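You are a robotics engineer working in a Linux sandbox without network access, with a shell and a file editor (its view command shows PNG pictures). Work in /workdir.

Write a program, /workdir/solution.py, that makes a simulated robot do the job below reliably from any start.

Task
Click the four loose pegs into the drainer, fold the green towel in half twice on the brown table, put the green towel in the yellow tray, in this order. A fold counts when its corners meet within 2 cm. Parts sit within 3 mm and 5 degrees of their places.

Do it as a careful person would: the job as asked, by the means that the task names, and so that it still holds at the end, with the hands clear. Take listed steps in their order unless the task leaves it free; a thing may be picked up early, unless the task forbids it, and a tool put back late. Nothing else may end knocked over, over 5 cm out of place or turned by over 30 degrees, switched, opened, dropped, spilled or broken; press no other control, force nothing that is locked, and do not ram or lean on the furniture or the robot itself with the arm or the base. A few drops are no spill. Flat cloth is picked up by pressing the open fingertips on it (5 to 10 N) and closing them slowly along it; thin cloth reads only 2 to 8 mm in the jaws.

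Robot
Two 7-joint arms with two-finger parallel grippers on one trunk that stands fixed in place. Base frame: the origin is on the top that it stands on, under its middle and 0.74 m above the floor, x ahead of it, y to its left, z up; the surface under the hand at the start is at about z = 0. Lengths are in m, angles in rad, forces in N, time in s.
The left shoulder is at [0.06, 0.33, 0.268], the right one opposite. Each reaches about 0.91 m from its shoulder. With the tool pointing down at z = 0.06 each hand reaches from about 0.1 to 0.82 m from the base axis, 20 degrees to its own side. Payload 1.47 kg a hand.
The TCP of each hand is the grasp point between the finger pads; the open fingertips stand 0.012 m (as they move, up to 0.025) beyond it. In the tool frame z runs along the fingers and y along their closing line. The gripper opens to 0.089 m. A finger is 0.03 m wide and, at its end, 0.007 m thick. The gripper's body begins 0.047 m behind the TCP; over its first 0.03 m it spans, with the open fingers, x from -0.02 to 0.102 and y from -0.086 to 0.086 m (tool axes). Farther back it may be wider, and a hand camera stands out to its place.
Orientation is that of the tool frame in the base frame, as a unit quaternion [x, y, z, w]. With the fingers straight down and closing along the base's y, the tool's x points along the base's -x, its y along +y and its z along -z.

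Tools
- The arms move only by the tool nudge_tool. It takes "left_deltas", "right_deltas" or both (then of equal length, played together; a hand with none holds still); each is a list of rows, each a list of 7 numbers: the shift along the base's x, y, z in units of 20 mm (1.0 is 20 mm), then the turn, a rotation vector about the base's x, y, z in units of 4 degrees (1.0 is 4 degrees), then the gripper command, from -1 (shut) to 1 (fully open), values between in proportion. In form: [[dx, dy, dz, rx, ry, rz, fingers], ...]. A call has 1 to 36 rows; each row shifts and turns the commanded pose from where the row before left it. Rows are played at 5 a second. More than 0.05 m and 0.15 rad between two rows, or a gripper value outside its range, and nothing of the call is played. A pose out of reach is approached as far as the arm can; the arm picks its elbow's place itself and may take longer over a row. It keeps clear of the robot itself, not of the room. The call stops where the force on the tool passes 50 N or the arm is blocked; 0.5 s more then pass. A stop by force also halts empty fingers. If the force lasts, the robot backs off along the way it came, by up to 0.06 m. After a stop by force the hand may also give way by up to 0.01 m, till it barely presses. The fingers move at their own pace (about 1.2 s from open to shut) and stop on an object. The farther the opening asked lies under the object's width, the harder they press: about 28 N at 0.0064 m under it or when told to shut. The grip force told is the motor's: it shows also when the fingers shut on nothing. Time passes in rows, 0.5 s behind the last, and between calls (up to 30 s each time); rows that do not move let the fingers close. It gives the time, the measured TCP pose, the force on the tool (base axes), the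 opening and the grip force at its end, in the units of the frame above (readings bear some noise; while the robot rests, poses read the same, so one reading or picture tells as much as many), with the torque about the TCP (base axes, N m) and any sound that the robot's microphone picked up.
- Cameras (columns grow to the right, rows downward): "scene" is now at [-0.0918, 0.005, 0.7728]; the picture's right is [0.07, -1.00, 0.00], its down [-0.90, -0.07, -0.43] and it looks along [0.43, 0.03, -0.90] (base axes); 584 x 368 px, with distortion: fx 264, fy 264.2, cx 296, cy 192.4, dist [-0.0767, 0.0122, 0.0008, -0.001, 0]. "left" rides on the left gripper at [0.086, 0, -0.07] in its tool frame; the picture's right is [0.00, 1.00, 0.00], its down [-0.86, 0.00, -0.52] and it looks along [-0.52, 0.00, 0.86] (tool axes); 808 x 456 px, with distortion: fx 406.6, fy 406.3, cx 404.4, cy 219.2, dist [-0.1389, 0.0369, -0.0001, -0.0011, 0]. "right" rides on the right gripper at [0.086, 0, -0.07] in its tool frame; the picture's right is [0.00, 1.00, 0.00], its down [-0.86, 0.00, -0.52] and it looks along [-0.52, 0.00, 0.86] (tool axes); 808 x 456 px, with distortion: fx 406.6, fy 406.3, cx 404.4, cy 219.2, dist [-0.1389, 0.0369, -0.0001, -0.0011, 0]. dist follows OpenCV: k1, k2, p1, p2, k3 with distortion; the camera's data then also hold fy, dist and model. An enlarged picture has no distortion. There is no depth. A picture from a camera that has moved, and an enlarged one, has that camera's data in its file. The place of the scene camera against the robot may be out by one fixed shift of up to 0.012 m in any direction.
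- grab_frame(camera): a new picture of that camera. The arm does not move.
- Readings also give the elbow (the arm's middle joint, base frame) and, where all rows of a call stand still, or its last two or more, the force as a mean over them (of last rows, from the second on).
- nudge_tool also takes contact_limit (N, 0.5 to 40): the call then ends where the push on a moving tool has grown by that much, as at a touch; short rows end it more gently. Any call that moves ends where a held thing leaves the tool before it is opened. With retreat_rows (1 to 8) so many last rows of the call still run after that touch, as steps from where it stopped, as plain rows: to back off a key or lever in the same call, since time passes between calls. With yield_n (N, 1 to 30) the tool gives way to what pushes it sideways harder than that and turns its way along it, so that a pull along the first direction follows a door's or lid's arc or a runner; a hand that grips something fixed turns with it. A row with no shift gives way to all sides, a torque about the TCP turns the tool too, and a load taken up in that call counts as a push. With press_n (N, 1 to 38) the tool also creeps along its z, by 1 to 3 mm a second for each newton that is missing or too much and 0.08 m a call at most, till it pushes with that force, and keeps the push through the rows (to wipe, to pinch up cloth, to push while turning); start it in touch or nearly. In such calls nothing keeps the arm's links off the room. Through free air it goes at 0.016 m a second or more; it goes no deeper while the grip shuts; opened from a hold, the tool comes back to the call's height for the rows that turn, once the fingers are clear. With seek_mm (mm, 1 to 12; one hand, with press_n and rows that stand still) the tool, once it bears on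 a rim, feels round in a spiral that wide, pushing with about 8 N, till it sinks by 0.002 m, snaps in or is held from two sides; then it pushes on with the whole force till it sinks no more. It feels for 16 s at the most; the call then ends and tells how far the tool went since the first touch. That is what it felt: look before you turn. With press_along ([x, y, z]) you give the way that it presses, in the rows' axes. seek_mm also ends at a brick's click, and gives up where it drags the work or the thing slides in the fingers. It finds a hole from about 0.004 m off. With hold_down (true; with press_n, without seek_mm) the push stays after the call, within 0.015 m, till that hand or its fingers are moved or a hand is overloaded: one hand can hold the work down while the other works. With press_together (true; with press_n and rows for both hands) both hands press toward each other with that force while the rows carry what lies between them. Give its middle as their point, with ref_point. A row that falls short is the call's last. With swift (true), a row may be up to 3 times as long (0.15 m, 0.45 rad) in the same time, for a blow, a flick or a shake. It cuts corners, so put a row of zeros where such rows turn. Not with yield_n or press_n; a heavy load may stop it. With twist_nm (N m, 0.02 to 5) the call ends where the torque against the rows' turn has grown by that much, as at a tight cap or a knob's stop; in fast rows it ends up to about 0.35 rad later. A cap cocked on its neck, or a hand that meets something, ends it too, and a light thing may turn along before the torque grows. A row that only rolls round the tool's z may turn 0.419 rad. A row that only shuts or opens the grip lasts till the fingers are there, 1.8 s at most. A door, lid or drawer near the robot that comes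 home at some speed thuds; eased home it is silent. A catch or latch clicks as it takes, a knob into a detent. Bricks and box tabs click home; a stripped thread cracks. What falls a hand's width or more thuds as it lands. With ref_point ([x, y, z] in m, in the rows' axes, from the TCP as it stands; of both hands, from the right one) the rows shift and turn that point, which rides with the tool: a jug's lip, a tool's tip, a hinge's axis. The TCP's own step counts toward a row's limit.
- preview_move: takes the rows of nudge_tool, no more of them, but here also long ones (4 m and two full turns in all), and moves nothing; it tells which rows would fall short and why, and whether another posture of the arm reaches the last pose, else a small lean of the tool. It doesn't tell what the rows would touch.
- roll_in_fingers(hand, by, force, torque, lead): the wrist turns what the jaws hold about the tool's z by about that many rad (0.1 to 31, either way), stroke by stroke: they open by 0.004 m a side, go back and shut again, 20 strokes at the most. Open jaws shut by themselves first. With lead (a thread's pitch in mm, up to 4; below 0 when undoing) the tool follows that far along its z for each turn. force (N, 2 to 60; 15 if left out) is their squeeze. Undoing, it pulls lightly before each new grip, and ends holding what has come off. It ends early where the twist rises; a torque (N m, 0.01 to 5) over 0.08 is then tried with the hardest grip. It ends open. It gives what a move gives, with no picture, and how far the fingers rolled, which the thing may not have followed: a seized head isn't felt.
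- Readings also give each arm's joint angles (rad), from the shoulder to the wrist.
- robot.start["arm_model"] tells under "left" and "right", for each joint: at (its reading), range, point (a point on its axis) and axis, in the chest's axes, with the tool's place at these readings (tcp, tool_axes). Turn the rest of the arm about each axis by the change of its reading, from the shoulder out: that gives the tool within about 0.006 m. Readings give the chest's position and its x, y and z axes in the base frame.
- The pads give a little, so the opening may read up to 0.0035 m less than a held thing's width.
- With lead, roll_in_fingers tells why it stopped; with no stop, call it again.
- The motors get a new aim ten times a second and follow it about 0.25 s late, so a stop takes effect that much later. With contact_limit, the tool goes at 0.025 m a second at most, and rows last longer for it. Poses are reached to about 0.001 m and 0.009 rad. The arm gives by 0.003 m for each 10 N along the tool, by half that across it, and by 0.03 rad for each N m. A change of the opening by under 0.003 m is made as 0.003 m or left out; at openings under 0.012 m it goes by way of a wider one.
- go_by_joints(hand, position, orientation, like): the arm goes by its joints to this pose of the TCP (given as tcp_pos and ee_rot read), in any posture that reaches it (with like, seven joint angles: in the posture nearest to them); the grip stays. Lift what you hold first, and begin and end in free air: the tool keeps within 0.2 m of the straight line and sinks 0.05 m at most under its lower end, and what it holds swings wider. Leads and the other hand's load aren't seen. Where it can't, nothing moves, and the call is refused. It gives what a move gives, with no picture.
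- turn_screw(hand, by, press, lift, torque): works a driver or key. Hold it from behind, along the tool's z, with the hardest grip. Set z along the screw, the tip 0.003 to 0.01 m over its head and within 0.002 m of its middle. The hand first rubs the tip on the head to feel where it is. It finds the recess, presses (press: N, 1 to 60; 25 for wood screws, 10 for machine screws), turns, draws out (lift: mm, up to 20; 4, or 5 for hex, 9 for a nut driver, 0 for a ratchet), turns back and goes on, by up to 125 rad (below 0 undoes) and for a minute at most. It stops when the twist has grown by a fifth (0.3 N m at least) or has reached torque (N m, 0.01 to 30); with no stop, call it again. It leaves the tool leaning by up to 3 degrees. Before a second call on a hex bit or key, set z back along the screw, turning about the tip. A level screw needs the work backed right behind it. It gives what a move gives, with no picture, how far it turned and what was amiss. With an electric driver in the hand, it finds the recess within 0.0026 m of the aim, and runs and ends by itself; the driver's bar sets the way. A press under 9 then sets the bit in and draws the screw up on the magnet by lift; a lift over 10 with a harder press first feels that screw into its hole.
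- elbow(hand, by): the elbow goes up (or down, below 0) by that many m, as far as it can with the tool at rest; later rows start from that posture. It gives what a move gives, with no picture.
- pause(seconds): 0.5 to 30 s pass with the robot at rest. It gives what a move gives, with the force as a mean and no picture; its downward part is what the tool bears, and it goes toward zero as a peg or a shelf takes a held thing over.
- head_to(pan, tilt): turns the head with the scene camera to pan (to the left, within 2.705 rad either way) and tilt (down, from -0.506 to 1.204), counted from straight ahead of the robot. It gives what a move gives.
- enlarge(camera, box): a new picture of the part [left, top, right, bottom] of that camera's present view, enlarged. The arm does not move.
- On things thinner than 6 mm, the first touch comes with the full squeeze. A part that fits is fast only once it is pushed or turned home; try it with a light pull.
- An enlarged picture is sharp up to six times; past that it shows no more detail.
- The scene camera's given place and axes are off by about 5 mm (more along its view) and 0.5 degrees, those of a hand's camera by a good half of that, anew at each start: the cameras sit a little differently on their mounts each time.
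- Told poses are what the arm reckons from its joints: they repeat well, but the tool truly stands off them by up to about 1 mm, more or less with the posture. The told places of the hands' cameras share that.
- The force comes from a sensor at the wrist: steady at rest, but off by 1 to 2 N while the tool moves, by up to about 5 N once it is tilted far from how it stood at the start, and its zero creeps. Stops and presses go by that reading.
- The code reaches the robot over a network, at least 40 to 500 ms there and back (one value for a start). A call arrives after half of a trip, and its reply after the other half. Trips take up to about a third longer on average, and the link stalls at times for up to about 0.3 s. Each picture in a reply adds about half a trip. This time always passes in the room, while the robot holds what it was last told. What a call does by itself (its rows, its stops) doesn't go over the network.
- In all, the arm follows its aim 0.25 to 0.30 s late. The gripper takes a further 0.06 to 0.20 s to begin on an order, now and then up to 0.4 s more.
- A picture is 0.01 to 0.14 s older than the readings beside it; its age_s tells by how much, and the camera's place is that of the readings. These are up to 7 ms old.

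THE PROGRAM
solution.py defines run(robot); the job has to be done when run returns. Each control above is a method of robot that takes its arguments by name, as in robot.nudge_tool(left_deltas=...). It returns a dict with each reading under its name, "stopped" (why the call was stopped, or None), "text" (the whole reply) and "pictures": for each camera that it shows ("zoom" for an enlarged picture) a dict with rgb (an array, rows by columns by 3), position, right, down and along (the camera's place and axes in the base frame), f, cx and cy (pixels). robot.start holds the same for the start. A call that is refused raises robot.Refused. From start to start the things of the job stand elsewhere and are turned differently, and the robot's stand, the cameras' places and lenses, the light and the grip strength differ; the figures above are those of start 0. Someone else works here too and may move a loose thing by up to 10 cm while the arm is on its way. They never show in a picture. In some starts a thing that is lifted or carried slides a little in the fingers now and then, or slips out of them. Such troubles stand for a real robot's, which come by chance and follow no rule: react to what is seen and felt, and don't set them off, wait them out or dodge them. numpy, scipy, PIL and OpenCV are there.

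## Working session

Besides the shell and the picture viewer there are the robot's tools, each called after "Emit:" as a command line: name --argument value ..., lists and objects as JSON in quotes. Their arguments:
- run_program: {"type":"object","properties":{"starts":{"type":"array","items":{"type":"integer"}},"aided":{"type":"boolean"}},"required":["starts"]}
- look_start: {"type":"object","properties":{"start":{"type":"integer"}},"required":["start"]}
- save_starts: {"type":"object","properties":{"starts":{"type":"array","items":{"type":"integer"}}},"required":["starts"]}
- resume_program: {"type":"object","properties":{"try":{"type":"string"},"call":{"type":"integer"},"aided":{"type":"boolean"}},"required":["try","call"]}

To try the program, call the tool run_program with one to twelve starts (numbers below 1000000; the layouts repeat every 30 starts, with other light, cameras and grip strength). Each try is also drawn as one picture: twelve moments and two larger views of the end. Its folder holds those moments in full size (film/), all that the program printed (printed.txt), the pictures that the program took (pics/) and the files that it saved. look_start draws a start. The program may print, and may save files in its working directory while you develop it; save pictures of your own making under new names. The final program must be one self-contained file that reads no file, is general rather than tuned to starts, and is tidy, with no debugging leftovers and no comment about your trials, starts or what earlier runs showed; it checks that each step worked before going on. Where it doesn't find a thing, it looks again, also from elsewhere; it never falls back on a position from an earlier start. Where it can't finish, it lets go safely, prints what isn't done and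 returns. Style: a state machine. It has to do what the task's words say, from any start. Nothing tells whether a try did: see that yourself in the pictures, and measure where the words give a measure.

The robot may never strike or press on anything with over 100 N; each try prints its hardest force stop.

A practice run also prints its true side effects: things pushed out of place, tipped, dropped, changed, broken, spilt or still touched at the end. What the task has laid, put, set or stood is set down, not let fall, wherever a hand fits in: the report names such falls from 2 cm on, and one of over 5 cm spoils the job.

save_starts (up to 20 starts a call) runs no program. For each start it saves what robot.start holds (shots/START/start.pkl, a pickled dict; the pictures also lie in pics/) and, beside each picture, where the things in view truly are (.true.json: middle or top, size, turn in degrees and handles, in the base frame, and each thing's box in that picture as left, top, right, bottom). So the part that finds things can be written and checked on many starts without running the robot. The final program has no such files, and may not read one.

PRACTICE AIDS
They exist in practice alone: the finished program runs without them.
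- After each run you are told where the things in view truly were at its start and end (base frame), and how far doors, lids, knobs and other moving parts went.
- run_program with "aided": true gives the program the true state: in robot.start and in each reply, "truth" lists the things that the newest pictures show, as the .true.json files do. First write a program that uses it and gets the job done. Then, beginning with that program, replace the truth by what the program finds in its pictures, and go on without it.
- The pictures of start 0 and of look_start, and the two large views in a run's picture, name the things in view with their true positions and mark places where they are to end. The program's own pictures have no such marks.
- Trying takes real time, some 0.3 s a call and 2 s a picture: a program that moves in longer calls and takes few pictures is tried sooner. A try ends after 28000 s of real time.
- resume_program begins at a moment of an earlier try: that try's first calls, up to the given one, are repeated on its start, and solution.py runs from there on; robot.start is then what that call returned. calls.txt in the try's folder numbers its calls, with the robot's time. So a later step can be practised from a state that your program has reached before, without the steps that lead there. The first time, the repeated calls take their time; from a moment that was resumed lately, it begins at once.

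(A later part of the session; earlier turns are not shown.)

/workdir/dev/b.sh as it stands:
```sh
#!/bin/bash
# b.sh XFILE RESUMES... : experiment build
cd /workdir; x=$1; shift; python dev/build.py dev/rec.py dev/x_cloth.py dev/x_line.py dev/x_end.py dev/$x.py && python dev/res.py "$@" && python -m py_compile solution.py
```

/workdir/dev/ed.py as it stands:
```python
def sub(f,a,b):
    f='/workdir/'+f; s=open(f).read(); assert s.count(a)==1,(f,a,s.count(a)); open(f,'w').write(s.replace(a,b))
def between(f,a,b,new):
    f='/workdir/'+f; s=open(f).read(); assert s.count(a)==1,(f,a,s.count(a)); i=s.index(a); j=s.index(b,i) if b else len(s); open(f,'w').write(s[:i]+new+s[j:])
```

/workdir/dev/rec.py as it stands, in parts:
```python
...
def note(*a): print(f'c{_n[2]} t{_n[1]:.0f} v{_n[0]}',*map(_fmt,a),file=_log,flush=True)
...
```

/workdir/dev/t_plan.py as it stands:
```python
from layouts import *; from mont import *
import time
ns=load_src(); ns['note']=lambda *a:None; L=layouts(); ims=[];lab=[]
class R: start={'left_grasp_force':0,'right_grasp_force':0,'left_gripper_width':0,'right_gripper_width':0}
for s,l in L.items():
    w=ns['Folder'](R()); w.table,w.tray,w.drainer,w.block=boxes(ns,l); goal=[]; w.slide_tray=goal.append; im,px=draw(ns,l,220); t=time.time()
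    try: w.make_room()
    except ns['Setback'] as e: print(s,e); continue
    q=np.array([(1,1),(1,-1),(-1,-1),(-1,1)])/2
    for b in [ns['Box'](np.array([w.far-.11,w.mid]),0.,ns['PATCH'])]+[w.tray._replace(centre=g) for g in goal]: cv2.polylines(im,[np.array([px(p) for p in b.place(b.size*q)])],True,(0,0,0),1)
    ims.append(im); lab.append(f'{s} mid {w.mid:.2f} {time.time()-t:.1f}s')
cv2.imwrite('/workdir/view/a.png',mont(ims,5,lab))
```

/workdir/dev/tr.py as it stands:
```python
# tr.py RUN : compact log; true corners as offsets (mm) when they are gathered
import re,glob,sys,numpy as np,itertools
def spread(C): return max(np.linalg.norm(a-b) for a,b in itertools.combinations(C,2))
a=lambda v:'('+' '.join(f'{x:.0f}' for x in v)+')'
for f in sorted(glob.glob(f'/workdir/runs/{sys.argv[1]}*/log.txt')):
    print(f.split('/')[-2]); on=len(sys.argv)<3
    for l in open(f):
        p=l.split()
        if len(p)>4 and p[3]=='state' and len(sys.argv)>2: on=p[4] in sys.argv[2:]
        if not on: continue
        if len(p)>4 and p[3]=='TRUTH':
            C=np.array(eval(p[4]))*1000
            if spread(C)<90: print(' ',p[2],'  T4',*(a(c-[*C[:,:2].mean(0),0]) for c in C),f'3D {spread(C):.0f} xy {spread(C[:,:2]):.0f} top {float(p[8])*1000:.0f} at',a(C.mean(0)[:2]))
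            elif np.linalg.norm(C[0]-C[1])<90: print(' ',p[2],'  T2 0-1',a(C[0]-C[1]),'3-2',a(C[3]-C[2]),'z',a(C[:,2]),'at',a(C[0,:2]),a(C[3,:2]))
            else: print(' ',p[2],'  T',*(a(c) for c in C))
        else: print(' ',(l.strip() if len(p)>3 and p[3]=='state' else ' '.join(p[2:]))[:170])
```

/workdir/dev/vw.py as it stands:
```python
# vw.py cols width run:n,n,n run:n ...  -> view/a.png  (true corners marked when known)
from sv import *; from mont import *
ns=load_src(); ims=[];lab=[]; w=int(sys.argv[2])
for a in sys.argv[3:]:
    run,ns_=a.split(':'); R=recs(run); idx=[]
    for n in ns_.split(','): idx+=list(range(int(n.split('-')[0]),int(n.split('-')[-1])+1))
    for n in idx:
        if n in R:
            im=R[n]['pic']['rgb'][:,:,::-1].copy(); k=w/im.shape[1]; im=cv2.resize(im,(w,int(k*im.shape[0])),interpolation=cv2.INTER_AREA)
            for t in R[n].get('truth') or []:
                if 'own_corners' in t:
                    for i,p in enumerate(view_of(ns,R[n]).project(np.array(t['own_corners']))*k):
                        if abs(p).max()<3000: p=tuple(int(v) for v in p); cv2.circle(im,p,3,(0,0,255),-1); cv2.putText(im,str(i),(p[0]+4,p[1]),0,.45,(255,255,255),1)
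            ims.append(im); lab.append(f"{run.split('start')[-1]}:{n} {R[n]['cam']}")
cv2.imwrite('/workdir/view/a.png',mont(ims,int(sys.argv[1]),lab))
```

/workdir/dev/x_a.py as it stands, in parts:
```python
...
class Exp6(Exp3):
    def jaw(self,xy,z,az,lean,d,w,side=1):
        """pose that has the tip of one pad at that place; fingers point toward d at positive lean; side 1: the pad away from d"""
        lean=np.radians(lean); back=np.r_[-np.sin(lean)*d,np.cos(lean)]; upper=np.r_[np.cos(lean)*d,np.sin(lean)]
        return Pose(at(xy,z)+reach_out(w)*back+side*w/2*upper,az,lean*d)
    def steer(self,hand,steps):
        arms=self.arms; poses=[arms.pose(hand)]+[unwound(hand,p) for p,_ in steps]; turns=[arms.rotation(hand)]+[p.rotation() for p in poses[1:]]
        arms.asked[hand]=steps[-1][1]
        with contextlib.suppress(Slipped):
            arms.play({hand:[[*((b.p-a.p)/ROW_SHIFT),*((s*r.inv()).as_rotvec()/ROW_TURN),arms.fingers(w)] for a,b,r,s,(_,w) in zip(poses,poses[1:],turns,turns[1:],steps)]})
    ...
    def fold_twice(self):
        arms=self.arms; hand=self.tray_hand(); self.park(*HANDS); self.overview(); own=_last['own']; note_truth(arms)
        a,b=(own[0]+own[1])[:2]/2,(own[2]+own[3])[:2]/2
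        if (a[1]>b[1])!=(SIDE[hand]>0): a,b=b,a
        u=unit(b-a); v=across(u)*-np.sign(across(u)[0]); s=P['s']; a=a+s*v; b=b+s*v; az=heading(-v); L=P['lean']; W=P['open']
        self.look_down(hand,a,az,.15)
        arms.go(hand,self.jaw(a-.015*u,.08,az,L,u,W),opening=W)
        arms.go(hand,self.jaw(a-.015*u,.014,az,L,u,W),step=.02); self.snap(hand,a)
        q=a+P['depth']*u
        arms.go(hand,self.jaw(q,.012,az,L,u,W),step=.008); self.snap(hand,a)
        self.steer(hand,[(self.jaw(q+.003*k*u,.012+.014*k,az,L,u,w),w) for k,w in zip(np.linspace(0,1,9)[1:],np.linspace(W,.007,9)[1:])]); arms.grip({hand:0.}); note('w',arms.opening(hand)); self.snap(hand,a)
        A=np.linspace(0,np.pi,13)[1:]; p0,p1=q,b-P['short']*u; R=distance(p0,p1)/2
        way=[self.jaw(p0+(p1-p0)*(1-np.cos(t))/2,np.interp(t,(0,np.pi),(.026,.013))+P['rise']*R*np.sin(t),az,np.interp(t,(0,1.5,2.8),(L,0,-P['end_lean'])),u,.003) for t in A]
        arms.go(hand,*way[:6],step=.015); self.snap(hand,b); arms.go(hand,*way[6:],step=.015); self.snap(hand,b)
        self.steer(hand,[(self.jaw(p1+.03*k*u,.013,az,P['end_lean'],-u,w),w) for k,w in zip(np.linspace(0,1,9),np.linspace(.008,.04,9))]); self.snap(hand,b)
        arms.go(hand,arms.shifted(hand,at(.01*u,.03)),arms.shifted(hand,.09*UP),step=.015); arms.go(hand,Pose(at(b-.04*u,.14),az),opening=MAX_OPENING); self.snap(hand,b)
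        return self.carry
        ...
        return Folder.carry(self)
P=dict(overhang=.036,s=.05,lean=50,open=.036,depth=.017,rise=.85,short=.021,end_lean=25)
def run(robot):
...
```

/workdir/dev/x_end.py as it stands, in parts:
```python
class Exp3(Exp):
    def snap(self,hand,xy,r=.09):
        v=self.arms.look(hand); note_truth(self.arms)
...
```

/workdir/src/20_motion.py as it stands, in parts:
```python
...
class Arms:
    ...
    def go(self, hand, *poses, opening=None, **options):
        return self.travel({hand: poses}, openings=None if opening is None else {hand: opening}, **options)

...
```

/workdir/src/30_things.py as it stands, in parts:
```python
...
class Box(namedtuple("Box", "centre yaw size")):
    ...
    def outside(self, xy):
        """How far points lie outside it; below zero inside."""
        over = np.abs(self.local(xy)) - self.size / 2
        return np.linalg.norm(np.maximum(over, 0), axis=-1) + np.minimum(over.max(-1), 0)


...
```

```bash
cd /workdir; cat src/65_fold.py src/90_run.py dev/rec.py dev/x_cloth.py dev/x_line.py dev/x_end.py dev/res.py
```

```text
# ---------------------------------------------------------------- the job: folding the towel
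ASTRIDE = (0.044, 0.074)    # the openings for pinching up the first and the second fold's line
FOLD_EDGE = Grip(0.036, 0.05, 6.0)
LAID_Z = 0.036
# From a hanging fold's touch-down to its place: the share of the way that is left, and the share of the height.
TRAILING = ((1.0, 1.0), (0.72, 0.82), (0.42, 0.52), (0.15, 0.16), (0.0, 0.0))


class Folder(Spreader):
    """The states that fold the towel twice, each time lifting it by the fold's line, and lay it in the tray."""

    def lying_box(self):
        """The towel as the head sees it, and the rectangle round it with its long side pointing left."""
        self.park(*HANDS)
        cloth = self.overview()
        box = cloth.box()
        note_truth(self.arms)
        note("box", tuple(box), cloth.area)
        return cloth, box._replace(yaw=box.yaw % np.pi)

    def look_down(self, hand, xy, az, z):
        self.arms.go(hand, *self.route(hand, easy(hand, at(xy, z), az)), easy(hand, at(xy, z), az), opening=ASTRIDE[0])
        return self.close_look(hand, xy, 0.23)

    def halfway(self, cloth, xy, az, band, length):
        """The place near xy, on a line across az, that lies midway between the towel's two sides."""
        frame = Box(xy, az - np.pi / 2, None)
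        sides = cloth.sides(frame, *band)
        note("sides", sides)
        if sides is None or abs(np.ptp(sides) - length) > 0.022:
            raise Setback("the towel does not lie as it should")
        return frame.place((sides.mean(), 0.0))

    def pinch_line(self, poses, opening):
        """Pinches up a ridge between fingers that both rest on the towel."""
        arms = self.arms
        for hand, pose in poses.items():
            self.touch_down(hand, pose, opening)
        arms.ease_fingers({hand: np.zeros(2) for hand in poses}, [*np.arange(opening, 0.0115, -0.004), GENTLE],
                          press_n=10, press_along=[0, 0, -1])
        note("gentle", [arms.opening(h) for h in poses])
        with contextlib.suppress(Slipped):
            arms.travel({hand: [arms.shifted(hand, 0.004 * UP)] for hand in poses}, slack=0.02)
        arms.grip({hand: 0.0 for hand in poses})
        note("nipped", [(arms.place(h), arms.opening(h)) for h in poses])
        self.check_holds(*poses)

    @staticmethod
    def trailing(end, back, hang, drag):
        """Places for a hand that lays what hangs from it down behind itself."""
        run, top = hang - TIPS + drag, hang + 0.004
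        return [at(end + (run + 0.03) * back, top + 0.04), at(end + (run + 0.03) * back, top + 0.012),
                *(at(end + left * run * back, LAID_Z + high * (top - LAID_Z)) for left, high in TRAILING)]

    def fold_once(self):
        arms = self.arms
        _, flat = self.lying_box()
        places = {}
        for hand in HANDS:
            az = flat.yaw + np.pi * (hand == "left")
            end = flat.centre - TOWEL[0] / 2 * direction(az)
            cloth = self.look_down(hand, end, az, 0.17)
            frame = Box(self.halfway(cloth, end, az, (0.03, 0.075), TOWEL[1]), az, None)
            inward, aside = frame.local(cloth.outline).T
            places[hand] = frame.place((np.median(inward[(np.abs(aside) < 0.015) & (inward < 0.05)]) + 0.016, 0.0))
        line = places["left"] - places["right"]
        half = np.linalg.norm(line) / 2 * np.array([0.0, 1.0, 0.0])
        self.pinch_line({hand: Pose(at(places[hand], TIPS), heading(-SIDE[hand] * line)) for hand in HANDS}, ASTRIDE[0])
        self.together({hand: easy(hand, at(places[hand], 0.17), heading(-SIDE[hand] * line)) for hand in HANDS}, step=0.015)
        end, back = (self.spot(-0.14, 0.0, 0.0)[:2], direction(0.0)) if CASE == "B" else (self.spot(0.0, 0.0, 0.0)[:2], direction(np.pi))
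        way = [{hand: easy(hand, place + SIDE[hand] * half, -SIDE[hand] * np.pi / 2) for hand in HANDS}
               for place in self.trailing(end, back, TOWEL[1] / 2 + 0.013, 0.06)]
        self.together(way[0], step=0.02)
        arms.look("left")
        note_truth(arms)
        self.together(*way[1:], step=0.012)
        self.set_down({hand: back for hand in HANDS})
        return self.fold_twice

    def fold_twice(self):
        arms, hand = self.arms, self.lead
        _, strip = self.lying_box()
        az = strip.yaw - np.pi / 2
        cloth = self.look_down(hand, strip.centre + 0.02 * direction(az), az, 0.22)
        middle = self.halfway(cloth, strip.centre, az, (-0.035, 0.035), TOWEL[0])
        middle = middle + OFFSET * direction(az)
        self.pinch_line({hand: Pose(at(middle, TIPS), az)}, ASTRIDE[1])
        arms.look(hand)
        note_truth(arms)
        arms.go(hand, easy(hand, at(middle, 0.23), az), step=0.015)
        back = np.array([0.0, -SIDE[self.tray_hand()]])
        end = self.spot(-0.09, 0.0, 0.0)[:2] - 0.11 * back
        way = [easy(hand, place, 0.0) for place in self.trailing(end, back, TOWEL[0] / 2 + 0.013, 0.06)]
        arms.go(hand, way[0], step=0.02)
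        arms.look("scene")
        note_truth(arms)
        way = [pose._replace(lean=pose.lean + np.radians(lean) * back, p=pose.p - sink * UP) for pose, lean, sink in
               zip(way, (0, 0, 5, 15, 30, 40, 45), (0, 0, 0, 0, 0.003, 0.008, 0.01))]
        arms.go(hand, *way[1:], step=0.012)
        arms.look(hand)
        note_truth(arms)
        arms.grip({hand: 0.016})
        arms.go(hand, arms.shifted(hand, at(-0.03 * back, 0.022)), arms.shifted(hand, at(-0.04 * back, 0.08)), step=0.01)
        return self.carry

    def carry(self):
        """Takes the folded towel by its last fold and trails it into the tray."""
        arms, hand = self.arms, self.tray_hand()
        self.park(OTHER[hand])
        self.look_at_tray()
        _, packet = self.lying_box()
        back = -SIDE[hand] * direction(packet.yaw)
        frame = Box(packet.centre - packet.size[0] / 2 * back, heading(back), None)
        inward, aside = frame.local(self.look_down(hand, frame.centre, packet.yaw - np.pi / 2, 0.17).outline).T
        edge = Corner(frame.place((np.median(inward[(np.abs(aside) < 0.02) & (inward < 0.05)]), 0.0)), frame.yaw, 0.0)
        pose = self.pinch_pose(hand, edge, FOLD_EDGE)
        if not (pose and self.nip(hand, pose, FOLD_EDGE)):
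            raise Setback("the folded towel could not be pinched")
        arms.go(hand, *(easy(hand, at(pose.p[:2] + run * back, z), pose.az) for run, z in
                        ((0.02, 0.09), (0.07, 0.17), (0.12, 0.27))), step=0.02)
        self.overview()
        note_truth(arms)
        ways = [[easy(hand, place + TRAY_FLOOR * UP, pose.az + yaw - frame.yaw) for place in
                 self.trailing(self.tray.centre - 0.072 * direction(yaw), direction(yaw), TOWEL[0] / 2 + 0.013, 0.0)]
                for yaw in (self.tray.yaw, self.tray.yaw + np.pi)]
        way = min(ways, key=lambda way: max(abs(wrap(pose.az - radial(hand, pose.p))) for pose in way))
        arms.swing_to(hand, way[0]._replace(p=at(way[0].p, 0.27)), step=0.02)
        arms.go(hand, *way, step=0.012)
        arms.look("scene")
        note_truth(arms)
        self.set_down({hand: unit((way[0].p - way[-1].p)[:2])})
        self.park(hand)
        self.look_down(hand, self.tray.centre, radial(hand, self.tray.centre), 0.22)
        note_truth(arms)
        return self.tidy_up

    def tidy_up(self):
        if self.tray_home:
            self.slide_tray(self.tray_home.centre)
        self.park(*HANDS)
        return None
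# ---------------------------------------------------------------- the state machine
class Job(PegWorker):
    setbacks = 0

    def again(self, state, why):
        note("AGAIN", why)
        self.setbacks += 1
        return state if self.setbacks < 4 else None

    def pegs_done(self):
        print("pegs done")
        return None

    def work(self, state):
        while state:
            note("state", state.__name__)
            try:
                state = state()
            except Setback as setback:
                print("setback:", setback)
                note("SETBACK", setback)
                self.setbacks += 1
                if self.arms.opening(self.hand or "left") > 0.005 and self.arms.asked[self.hand or "left"] == 0 or self.setbacks > 1:
                    return
                self.arms.go(self.hand, self.arms.pose(self.hand)._replace(p=at(self.arms.place(self.hand), CARRY_Z)))
                state = self.survey


def run(robot):
    job = Job(robot)
    job.work(job.begin)
# development recorder: note() log + every view pickled
import pickle as _pk, os as _os
_log=open('log.txt','w'); _n=[0,0.0,0]
def _fmt(x):
    if isinstance(x,(float,np.floating)): return f'{x:.4g}'
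    if isinstance(x,np.ndarray): return np.array2string(x,precision=4,suppress_small=True,separator=',',max_line_width=999).replace(' ','').replace('\n','')
    if isinstance(x,(tuple,list)): return '('+' '.join(_fmt(y) for y in x)+')'
    if isinstance(x,dict): return '{'+' '.join(f'{k}:{_fmt(y)}' for k,y in x.items())+'}'
    return str(x)
def note(*a): print(f'c{_n[2]} t{_n[1]:.0f} v{_n[0]}',*map(_fmt,a),file=_log,flush=True)
_call=Arms.call
def _rec_call(self,control,**kw):
    _n[2]+=1
    r=_call(self,control,**kw); _n[1]=r.get('t',_n[1])
    if r.get('heard') and control!='x': note('heard',r['heard'])
    if r.get('stopped') and 'as much as' not in r['stopped']: note('stopped',r['stopped'])
    if control in('grab_frame','enlarge'):
        _n[0]+=1; cam=kw['camera']; pic=dict(list(r['pictures'].values())[0]); pic['rgb']=cv2.imencode('.jpg',np.ascontiguousarray(pic['rgb']),[cv2.IMWRITE_JPEG_QUALITY,97,cv2.IMWRITE_JPEG_SAMPLING_FACTOR,cv2.IMWRITE_JPEG_SAMPLING_FACTOR_444])[1]
        with open('views.pkl','ab') as f: _pk.dump(dict(n=_n[0],call=_n[2],cam=cam,zoom=control=='enlarge',pic=pic,mount=self.mount.get(cam),tcp={h:self.place(h) for h in HANDS},pose={h:tuple(self.pose(h)) for h in HANDS},w={h:self.opening(h) for h in HANDS},truth=r.get('truth')),f)
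    return r
Arms.call=_rec_call
def own_corners(arms):
    return _last.get('own')
_last={}
_call2=Arms.call
def _truth_call(self,control,**kw):
    r=_call2(self,control,**kw)
    for t in r.get('truth') or []:
        if 'own_corners' in t and control in('grab_frame','enlarge'): _last['own']=np.array(t['own_corners']); _last['t']=t
    return r
Arms.call=_truth_call
def note_truth(arms):
    if 'own' in _last: note('  TRUTH',_last['own'],'open',_last['t'].get('lies_open'),'top',_last['t'].get('top_z'),'tcp',[arms.place(h) for h in HANDS])
def true_near(corner):
    if corner is None or 'own' not in _last: return ''
    d=np.linalg.norm(_last['own'][:,:2]-corner.tip,axis=1); return f'true#{d.argmin()} {d.min()*1000:.0f}mm z{_last["own"][d.argmin(),2]:.3f}'
import time as _tm; _t0=_tm.time()
import time as _tm, traceback, base64; _t0=_tm.time()
RESUME=None
def _plain(v): return ('Box',tuple(v)) if isinstance(v,Box) else v
class Dev(Job,Folder):
    n=0
    def pegs_done(self): return self.make_room
    def put_down(self):
        for h in HANDS: self.firm_up(h)
        held=[h for h in HANDS if self.holds(h)]
        if len(held)==2: self.together(self.abreast(-.04,min(self.span(),.3),.25),self.abreast(-.15,min(self.span(),.3),.07),step=.03)
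        elif held:
            self.holder=held[0]; self.let_go(OTHER[held[0]]); self.park(OTHER[held[0]]); return self.lift_towel
        self.let_go(*HANDS); return self.take_corner
    def dump(self,state):
        d={k:_plain(v) for k,v in self.__dict__.items() if k not in('arms','head_view')}
        with open('states.pkl','ab') as f: _pk.dump(dict(call=_n[2],state=state.__name__,job=d,mount=self.arms.mount,asked=dict(self.arms.asked)),f)
    def restore(self):
        s=_pk.loads(base64.b64decode(RESUME[min(RESUME,key=lambda t:abs(t-self.arms.reading['t']))])); _n[2]=s['call']
        self.__dict__.update({k:Box(*v[1]) if isinstance(v,tuple) and v[0]=='Box' else v for k,v in s['job'].items()})
        self.arms.mount,self.arms.asked=s['mount'],s['asked']; self.n=0
        self.arms.call('pause',seconds=.5); self.head_view=self.arms.look('scene'); return getattr(self,s['state'])
    def go_on(self,state):
        t0=_n[1]
        while state:
            note('state',state.__name__,int(_tm.time()-_t0)); self.dump(state)
            try: state=state()
            except Setback as s:
                note('SETBACK',s); self.arms.look('scene'); note_truth(self.arms); self.n+=1
                if self.n>4 or self.far is None or state.__name__ in('make_room','carry','tidy_up','fold_twice'): return
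                state=self.put_down
            except Exception: note(traceback.format_exc()); return
            if _n[1]-t0>LIMIT and state and state.__name__ not in('fold_once','fold_twice','carry','take_edge','tidy_up'): return
    def survey(self):
        nxt=super().survey()
        return self.make_room if self.table.centre[0]>.25 and SKIP_FLIPPED_PEGS else nxt
SKIP_FLIPPED_PEGS=True; LIMIT=520
def run(robot):
    j=Dev(robot); j.go_on(j.restore() if RESUME else j.begin)
class Exp(Dev):
    def closeup(self,hand,xy,tag):
        v=self.arms.look(hand); self.arms.enlarge(hand,v,at(xy+np.array([[.06,.06],[-.06,.06],[.06,-.06],[-.06,-.06]]),0.),2); note(tag); note_truth(self.arms)
    def iron(self,tip,inward):
        arms=self.arms; g=Grip(.062,.05,3.)
        for hand in sorted(HANDS,key=lambda h:distance(BASE[h],tip)):
            pose=self.pinch_pose(hand,Corner(tip,inward,0),g)
            if pose and arms.reachable({hand:[*self.route(hand,pose),pose]}): break
        else: note('no iron'); return
        d=direction(inward); self.hover(hand,pose,.05); self.closeup(hand,tip+.02*d,'before')
        start=Pose(at(tip+.058*d,.05),pose.az,-np.radians(3)*d)
        arms.go(hand,start._replace(p=at(start.p,.08)),opening=.0); arms.grip({hand:0.}); arms.go(hand,start)
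        arms.go(hand,start._replace(p=at(start.p,.012)),contact_limit=4,slack=.02); note('touch',arms.place(hand))
        arms.ease_fingers({hand:d},np.linspace(0,.07,20),press_n=7,press_along=[0,0,-1]); note('ironed',arms.place(hand),arms.force(hand))
        arms.go(hand,arms.shifted(hand,.02*UP),step=.01,slack=.02); self.hover(hand,pose,.05); self.closeup(hand,tip+.02*d,'after'); self.park(hand)
    def truth_box(self):
        cloth=self.overview(); note_truth(self.arms); b=cloth.box(); note('box',tuple(b)); return b
    def take_edge(self):
        self.park(*HANDS); b=self.truth_box(); own=_last['own']
        for k,c in enumerate(own):
            l=np.sign(b.local(c)); tip=b.place(l*np.minimum(b.size,TOWEL)/2)
            if distance(tip,c[:2])>.02: note('iron',k); self.iron(tip,heading(b.place(-l)-b.centre))
        return self.fold_once
    def tidy_up(self): return None
    def carry(self): self.lying_box(); self.look_down(self.lead,_last['own'].mean(0)[:2],0.,.17)
CASE='B'; OFFSET=.008
def run(robot):
    j=Exp(robot); j.go_on(j.restore() if RESUME else j.begin)
class Exp3(Exp):
    def snap(self,hand,xy,r=.09):
        v=self.arms.look(hand); note_truth(self.arms)
    def side(self,hand,xy,az,z=.10,lean=25):
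        d=direction(az); p=Pose(at(xy+.09*d,z),az,-np.radians(lean)*d)
        if self.arms.reachable({hand:[*self.route(hand,p),p]}):
            self.arms.go(hand,*self.route(hand,p),p,opening=MAX_OPENING,slack=.03); self.arms.look(hand); note('side'); note_truth(self.arms)
        else: note('no side view')
    def fold_twice(self):
        arms=self.arms; hand=P['hand']; other=OTHER[hand]; self.park(*HANDS); self.overview(); own=_last['own']; note_truth(arms)
        a,b=(own[0]+own[1])[:2]/2,(own[2]+own[3])[:2]/2
        if (a[1]>b[1])!=(P['end']>0): a,b=b,a
        u=unit(b-a); v=across(u)*-np.sign(across(u)[0]); g=P['grip']
        if P['s'] is None: w0,w1,s=unit(u+v),unit(-u+v),0.
        else: w0,w1,s=u,-u,P['s']
        corner=Corner(a+s*v,heading(w0),0.); pose=self.pinch_pose(hand,corner,g); self.hover(hand,pose,g.opening)
        self.touch_down(hand,pose,g.opening)
        arms.ease_fingers({hand:w0},[*np.arange(g.opening,.0125,-.004),GENTLE],press_n=P['force'],press_along=[0,0,-1]); note('gentle',arms.opening(hand))
        with contextlib.suppress(Slipped): arms.go(hand,arms.shifted(hand,.004*UP),slack=.02)
        arms.grip({hand:0.}); note('w',arms.opening(hand)); self.snap(hand,a)
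        self.overview(); own=_last['own']; b=min([(own[0]+own[1])[:2]/2,(own[2]+own[3])[:2]/2],key=lambda c:distance(c,b))
        start=Pose(at(corner.tip+g.depth*w0,TIPS+.004),pose.az); lean=np.radians(P['lean'])
        hinge=b+s*v+g.depth*w1-P['over']*w1
        finish=Pose(at(hinge,P['z'])+TIPS*np.r_[-np.sin(lean)*w1,np.cos(lean)],pose.az+wrap(heading(-w1)-heading(w0)),lean*w1)
        R=distance(start.p,finish.p)/2; A=np.linspace(0,np.pi,13)[1:]
        arc=[blend(start,finish,(1-np.cos(t))/2) for t in A]
        arc=[p._replace(p=p.p+P['rise']*R*np.sin(t)*UP,lean=lean*w1*np.clip((t-1.2)/1.6,0,1)) for p,t in zip(arc,A)]
        arms.go(hand,*arc[:6],step=.012); self.overview(); note_truth(arms); arms.go(hand,*arc[6:],step=.012); self.snap(hand,b); self.overview()
        back=np.r_[-np.sin(lean)*w1,np.cos(lean)]; upper=np.r_[np.cos(lean)*w1,np.sin(lean)]
        W=np.linspace(.005,.045,6); arms.asked[hand]=W[-1]
        with contextlib.suppress(Slipped): arms.play({hand:[[*(upper*.004/ROW_SHIFT),0,0,0,arms.fingers(w)] for w in W[1:]]})
        self.snap(hand,b)
        with contextlib.suppress(Slipped): arms.go(hand,arms.shifted(hand,at(-.03*w1,0.)),arms.shifted(hand,at(-.06*w1,.01)),arms.shifted(hand,at(-.07*w1,.05)),step=.008)
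        arms.go(hand,Pose(at(b+s*v+.04*w1,.13),finish.az)); self.snap(hand,b)
        for s_ in P['strokes']:
            self.stroke(hand,b+s_*v+P['from_']*w1,w1,finish.az); arms.go(hand,Pose(at(b+s*v+.04*w1,.13),finish.az),opening=MAX_OPENING); self.snap(hand,b)
        c=_last['own'].mean(0)[:2]; self.side(hand,c-.03*u+.03*v,heading(u-1.2*v)); return self.carry
    def carry(self): return Folder.carry(self)
    def stroke(self,hand,xy,d,az,force=7,width=.075):
        arms=self.arms; start=Pose(at(xy,.055),az,-np.radians(3)*d)
        arms.go(hand,start._replace(p=at(start.p,.09)),opening=.0); arms.grip({hand:0.}); arms.go(hand,start)
        arms.go(hand,start._replace(p=at(start.p,.012)),contact_limit=4,slack=.03); note('touch',arms.place(hand))
        arms.ease_fingers({hand:d},np.linspace(0,width,20),press_n=force,press_along=[0,0,-1]); note('ironed',arms.place(hand),arms.force(hand))
        arms.go(hand,arms.shifted(hand,.03*UP),step=.01,slack=.02)
P=dict(hand='left',end=-1,s=.053,grip=Grip(.036,.05,4.),force=12,lean=50,over=-.009,rise=.85,strokes=(),z=.026)
def run(robot):
    j=Exp3(robot); j.go_on(j.restore() if RESUME else j.begin)
# res.py RUN_startS:STATE[:k] ... : appends the job's states to solution.py (picked by the robot's time); prints the calls to resume from
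import sys,pickle,base64,re
R={}
for a in sys.argv[1:]:
    run,state,*k=a.split(':'); S=[]
    with open(f'/workdir/runs/{run}/states.pkl','rb') as f:
        while True:
            try: S.append(pickle.load(f))
            except EOFError: break
    s=[s for s in S if s['state']==state][int(k[0]) if k else -1]
    t=[int(m[1]) for l in open(f'/workdir/runs/{run}/log.txt') for m in [re.match(rf'c{s["call"]} t(\d+) ',l)] if m][-1]
    R[t]=base64.b64encode(pickle.dumps(s)); print(run,'call',s['call'],'t',t)
open('/workdir/solution.py','a').write(f'\nRESUME={R!r}\n')
```

```bash
cd /workdir/dev; python vw.py 3 520 047_start145:5-13
```

```text
(no output)
```

View /workdir/view/a.png

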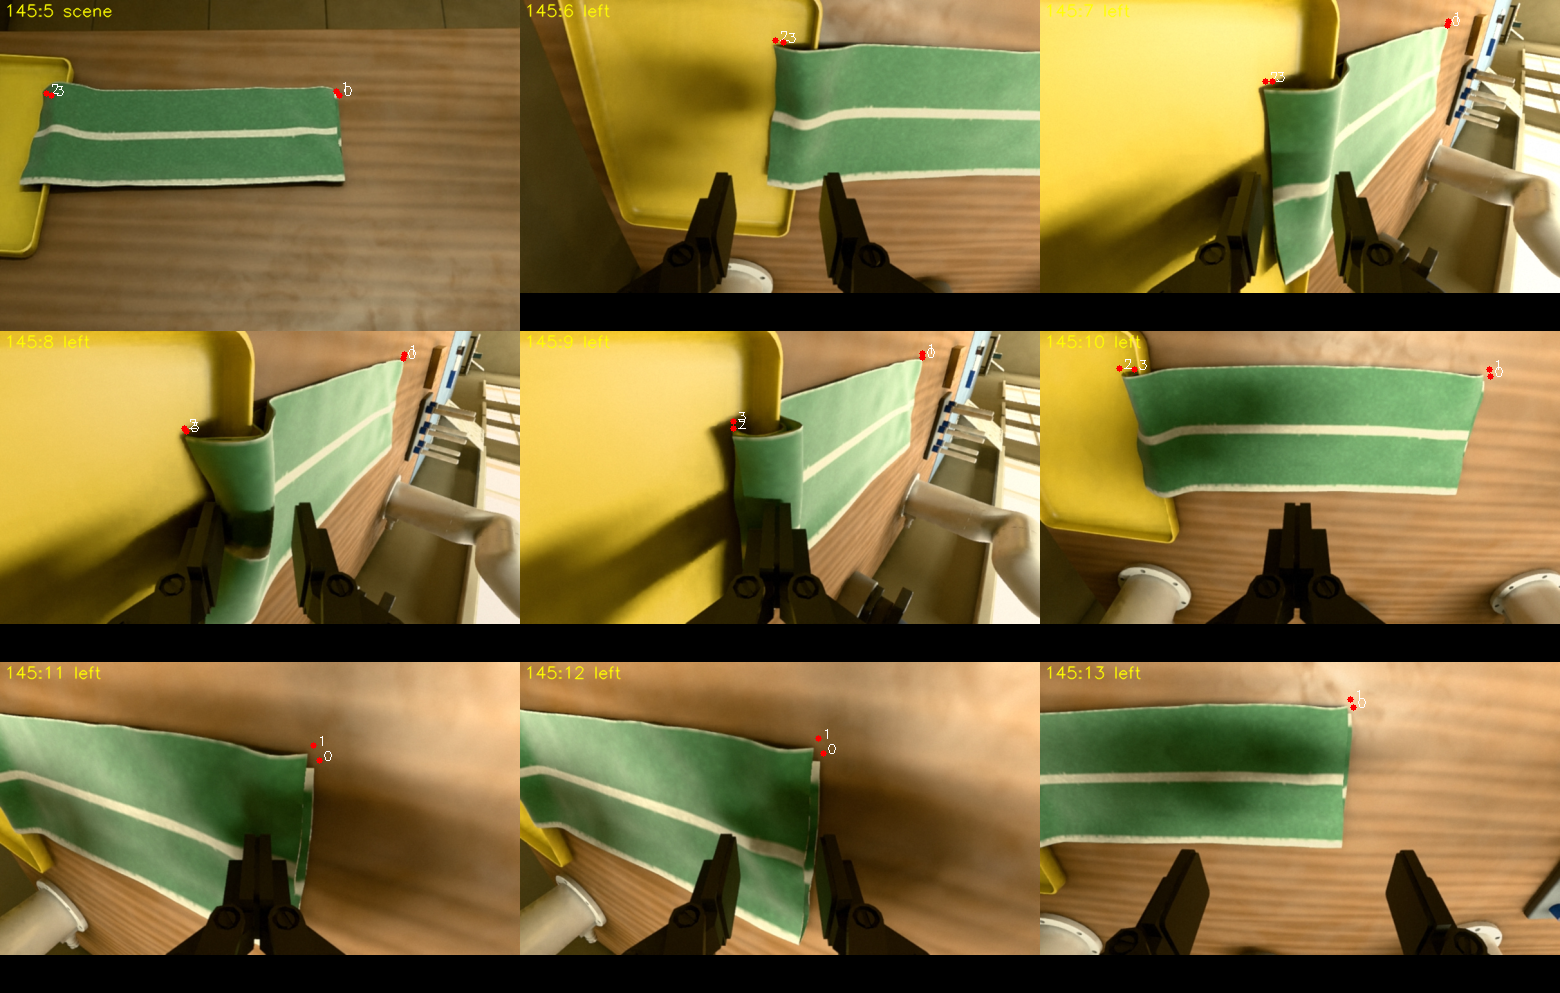

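```bash
cd /workdir; python - <<'E'
import sys; sys.path.insert(0,'dev')
from ed import *
f='dev/x_a.py'
sub(f,"""        arms.go(hand,self.jaw(a-.015*u,.08,az,L,u,W),opening=W)
        arms.go(hand,self.jaw(a-.015*u,.014,az,L,u,W),step=.02); self.snap(hand,a)
        q=a+P['depth']*u
        arms.go(hand,self.jaw(q,.012,az,L,u,W),step=.008); self.snap(hand,a)
        self.steer(hand,[(self.jaw(q+.003*k*u,.012+.014*k,az,L,u,w),w)""","""        ks=np.arange(-.05,.06,.0005); rim=a+u*ks[self.tray.outside(a+ks[:,None]*u)<0].max(); note('over',(rim-a)@u)
        q=rim-.006*u
        arms.go(hand,self.jaw(q-.03*u,.08,az,L,u,W),opening=W)
        arms.go(hand,self.jaw(q-.03*u,.012,az,L,u,W),step=.02); self.snap(hand,a)
        arms.go(hand,self.jaw(q,.012,az,L,u,W),step=.008); self.snap(hand,a)
        self.steer(hand,[(self.jaw(q+.006*k**3*u,.012+.014*k,az,L,u,w),w)""")
sub(f,"overhang=.036,s=.05,lean=50","overhang=.023,s=.05,lean=47")
sub(f,"short=.021","short=.017")
E
dev/b.sh x_a 032_start145:fold_once; cd dev; python t_plan.py >/dev/null; cp ../view/a.png ../view/plan.png
```

```text
032_start145 call 240 t 401
```

Emit:
resume_program --try "032_start145" --call 240 --aided true

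```text
start 145: the program ran to its end; ended at 525 s after 59 calls; force stops 0; side effects: none; picture: runs/048_start145/film.png
truly, at the start (base frame, m): drainer peg middle [0.409, -0.459, 0.061], turned 93.0 degrees; drainer peg middle [0.359, -0.461, 0.061], turned 93.0 degrees; drainer peg middle [0.407, -0.409, 0.061], turned 93.0 degrees; drainer peg middle [0.357, -0.411, 0.061], turned 93.0 degrees; green towel middle [0.281, -0.208, 0.022], its own corners [[0.377, -0.173, 0.001], [0.276, -0.16, 0.001], [0.162, -0.212, 0.001], [0.24, -0.176, 0.03]], 17% lying open; brown table top [0.165, -0.17, 0.0], turned -90.0 degrees; yellow tray top [0.226, 0.142, 0.004], turned -94.0 degrees; peg block middle [0.383, -0.435, 0.01], turned 93.0 degrees; glassware drainer middle [0.225, -0.455, 0.064], turned 90.0 degrees; yellow tray middle [0.226, 0.142, 0.011], turned 86.0 degrees
truly, at the end (base frame, m): drainer peg middle [0.225, -0.484, 0.073], turned 59.0 degrees; drainer peg middle [0.281, -0.426, 0.073], turned 92.0 degrees; drainer peg middle [0.281, -0.484, 0.073], turned 71.0 degrees; drainer peg middle [0.224, -0.426, 0.073], turned 77.0 degrees; green towel middle [0.319, 0.336, 0.01], its own corners [[0.394, 0.405, 0.005], [0.413, 0.383, 0.005], [0.43, 0.386, 0.005], [0.41, 0.391, 0.021]], 26% lying open; brown table top [0.165, -0.17, 0.0], turned -90.0 degrees; yellow tray top [0.333, 0.338, 0.004], turned -94.0 degrees; yellow tray middle [0.333, 0.338, 0.011], turned 86.0 degrees; peg block middle [0.383, -0.434, 0.01], turned 93.0 degrees; glassware drainer middle [0.225, -0.455, 0.064], turned 90.0 degrees
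```

```bash
cd /workdir; python dev/tr.py 048; cd dev; python vw.py 3 520 048_start145:5-13
```

```text
048_start145
  c242 t402 v1 state fold_once 4
  v2   T (178 -178 13) (440 -180 1) (440 197 1) (172 177 20)
  v2 box ([0.3121,0.0081] 1.602 [0.3806,0.2777]) 0.1021
  v3 sides [-0.1321,0.1345]
  v4 sides [-0.1387,0.1267]
  v4 gentle (0.0073 0.0056)
  v4 nipped (([0.3055,0.1781,0.0267] 0.0023) ([0.3119,-0.1672,0.0276] 0.0023))
  v4 rim 0.236 ([0.332,0.34] 3.062 [0.26,0.2])
  c258 t440 v4 state fold_twice 79
  v5   T2 0-1 (-7 -4 -1) 3-2 (-1 -5 -7) z (1 2 28 21) at (413 -114) (415 248)
  v6 over 0.013
  v7   T2 0-1 (-7 -4 -1) 3-2 (-1 -5 -7) z (1 2 28 21) at (413 -114) (415 248)
  v8   T2 0-1 (-7 -4 -1) 3-2 (-1 -5 -7) z (1 2 28 21) at (413 -114) (415 248)
  v8 w 0.0026
  v9   T2 0-1 (-7 -4 -1) 3-2 (0 2 -12) z (1 2 45 33) at (413 -114) (411 247)
  v10   T2 0-1 (-7 -4 -1) 3-2 (-3 12 -5) z (1 2 180 175) at (412 -110) (407 84)
  v11   T4 (-0 -9 1) (4 -6 2) (-0 4 29) (-4 12 26) 3D 33 xy 21 top 29 at (412 -105)
  v12   T4 (1 7 1) (6 10 2) (-3 -19 17) (-3 2 35) 3D 35 xy 30 top 35 at (411 -121)
  v13   T4 (0 12 1) (5 14 2) (-3 -18 1) (-3 -8 21) 3D 33 xy 33 top 21 at (412 -126)
  c279 t476 v13 state carry 179
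  v15   T4 (0 12 1) (5 14 2) (-3 -18 1) (-3 -8 21) 3D 33 xy 33 top 21 at (412 -126)
  v15 box ([0.3575,-0.0344] 1.527 [0.2001,0.1506]) 0.02841
  v16 pinched left (0.036 0.05 6 1) (0.0257 0.0092 4.3 0.004) [0.3603,0.0262,0.0281] w 0.004
  v17   T4 (10 14 86) (0 13 79) (-4 -5 71) (-6 -21 96) 3D 40 xy 38 top 269 at (412 -79)
  v18   T4 (-17 14 5) (2 -8 5) (18 -5 5) (-2 -0 21) 3D 40 xy 40 top 46 at (411 391)
  v19   T4 (-18 14 5) (1 -8 5) (18 -5 5) (-2 -0 21) 3D 41 xy 41 top 39 at (412 391)
  c299 t525 v19 state tidy_up 322
```

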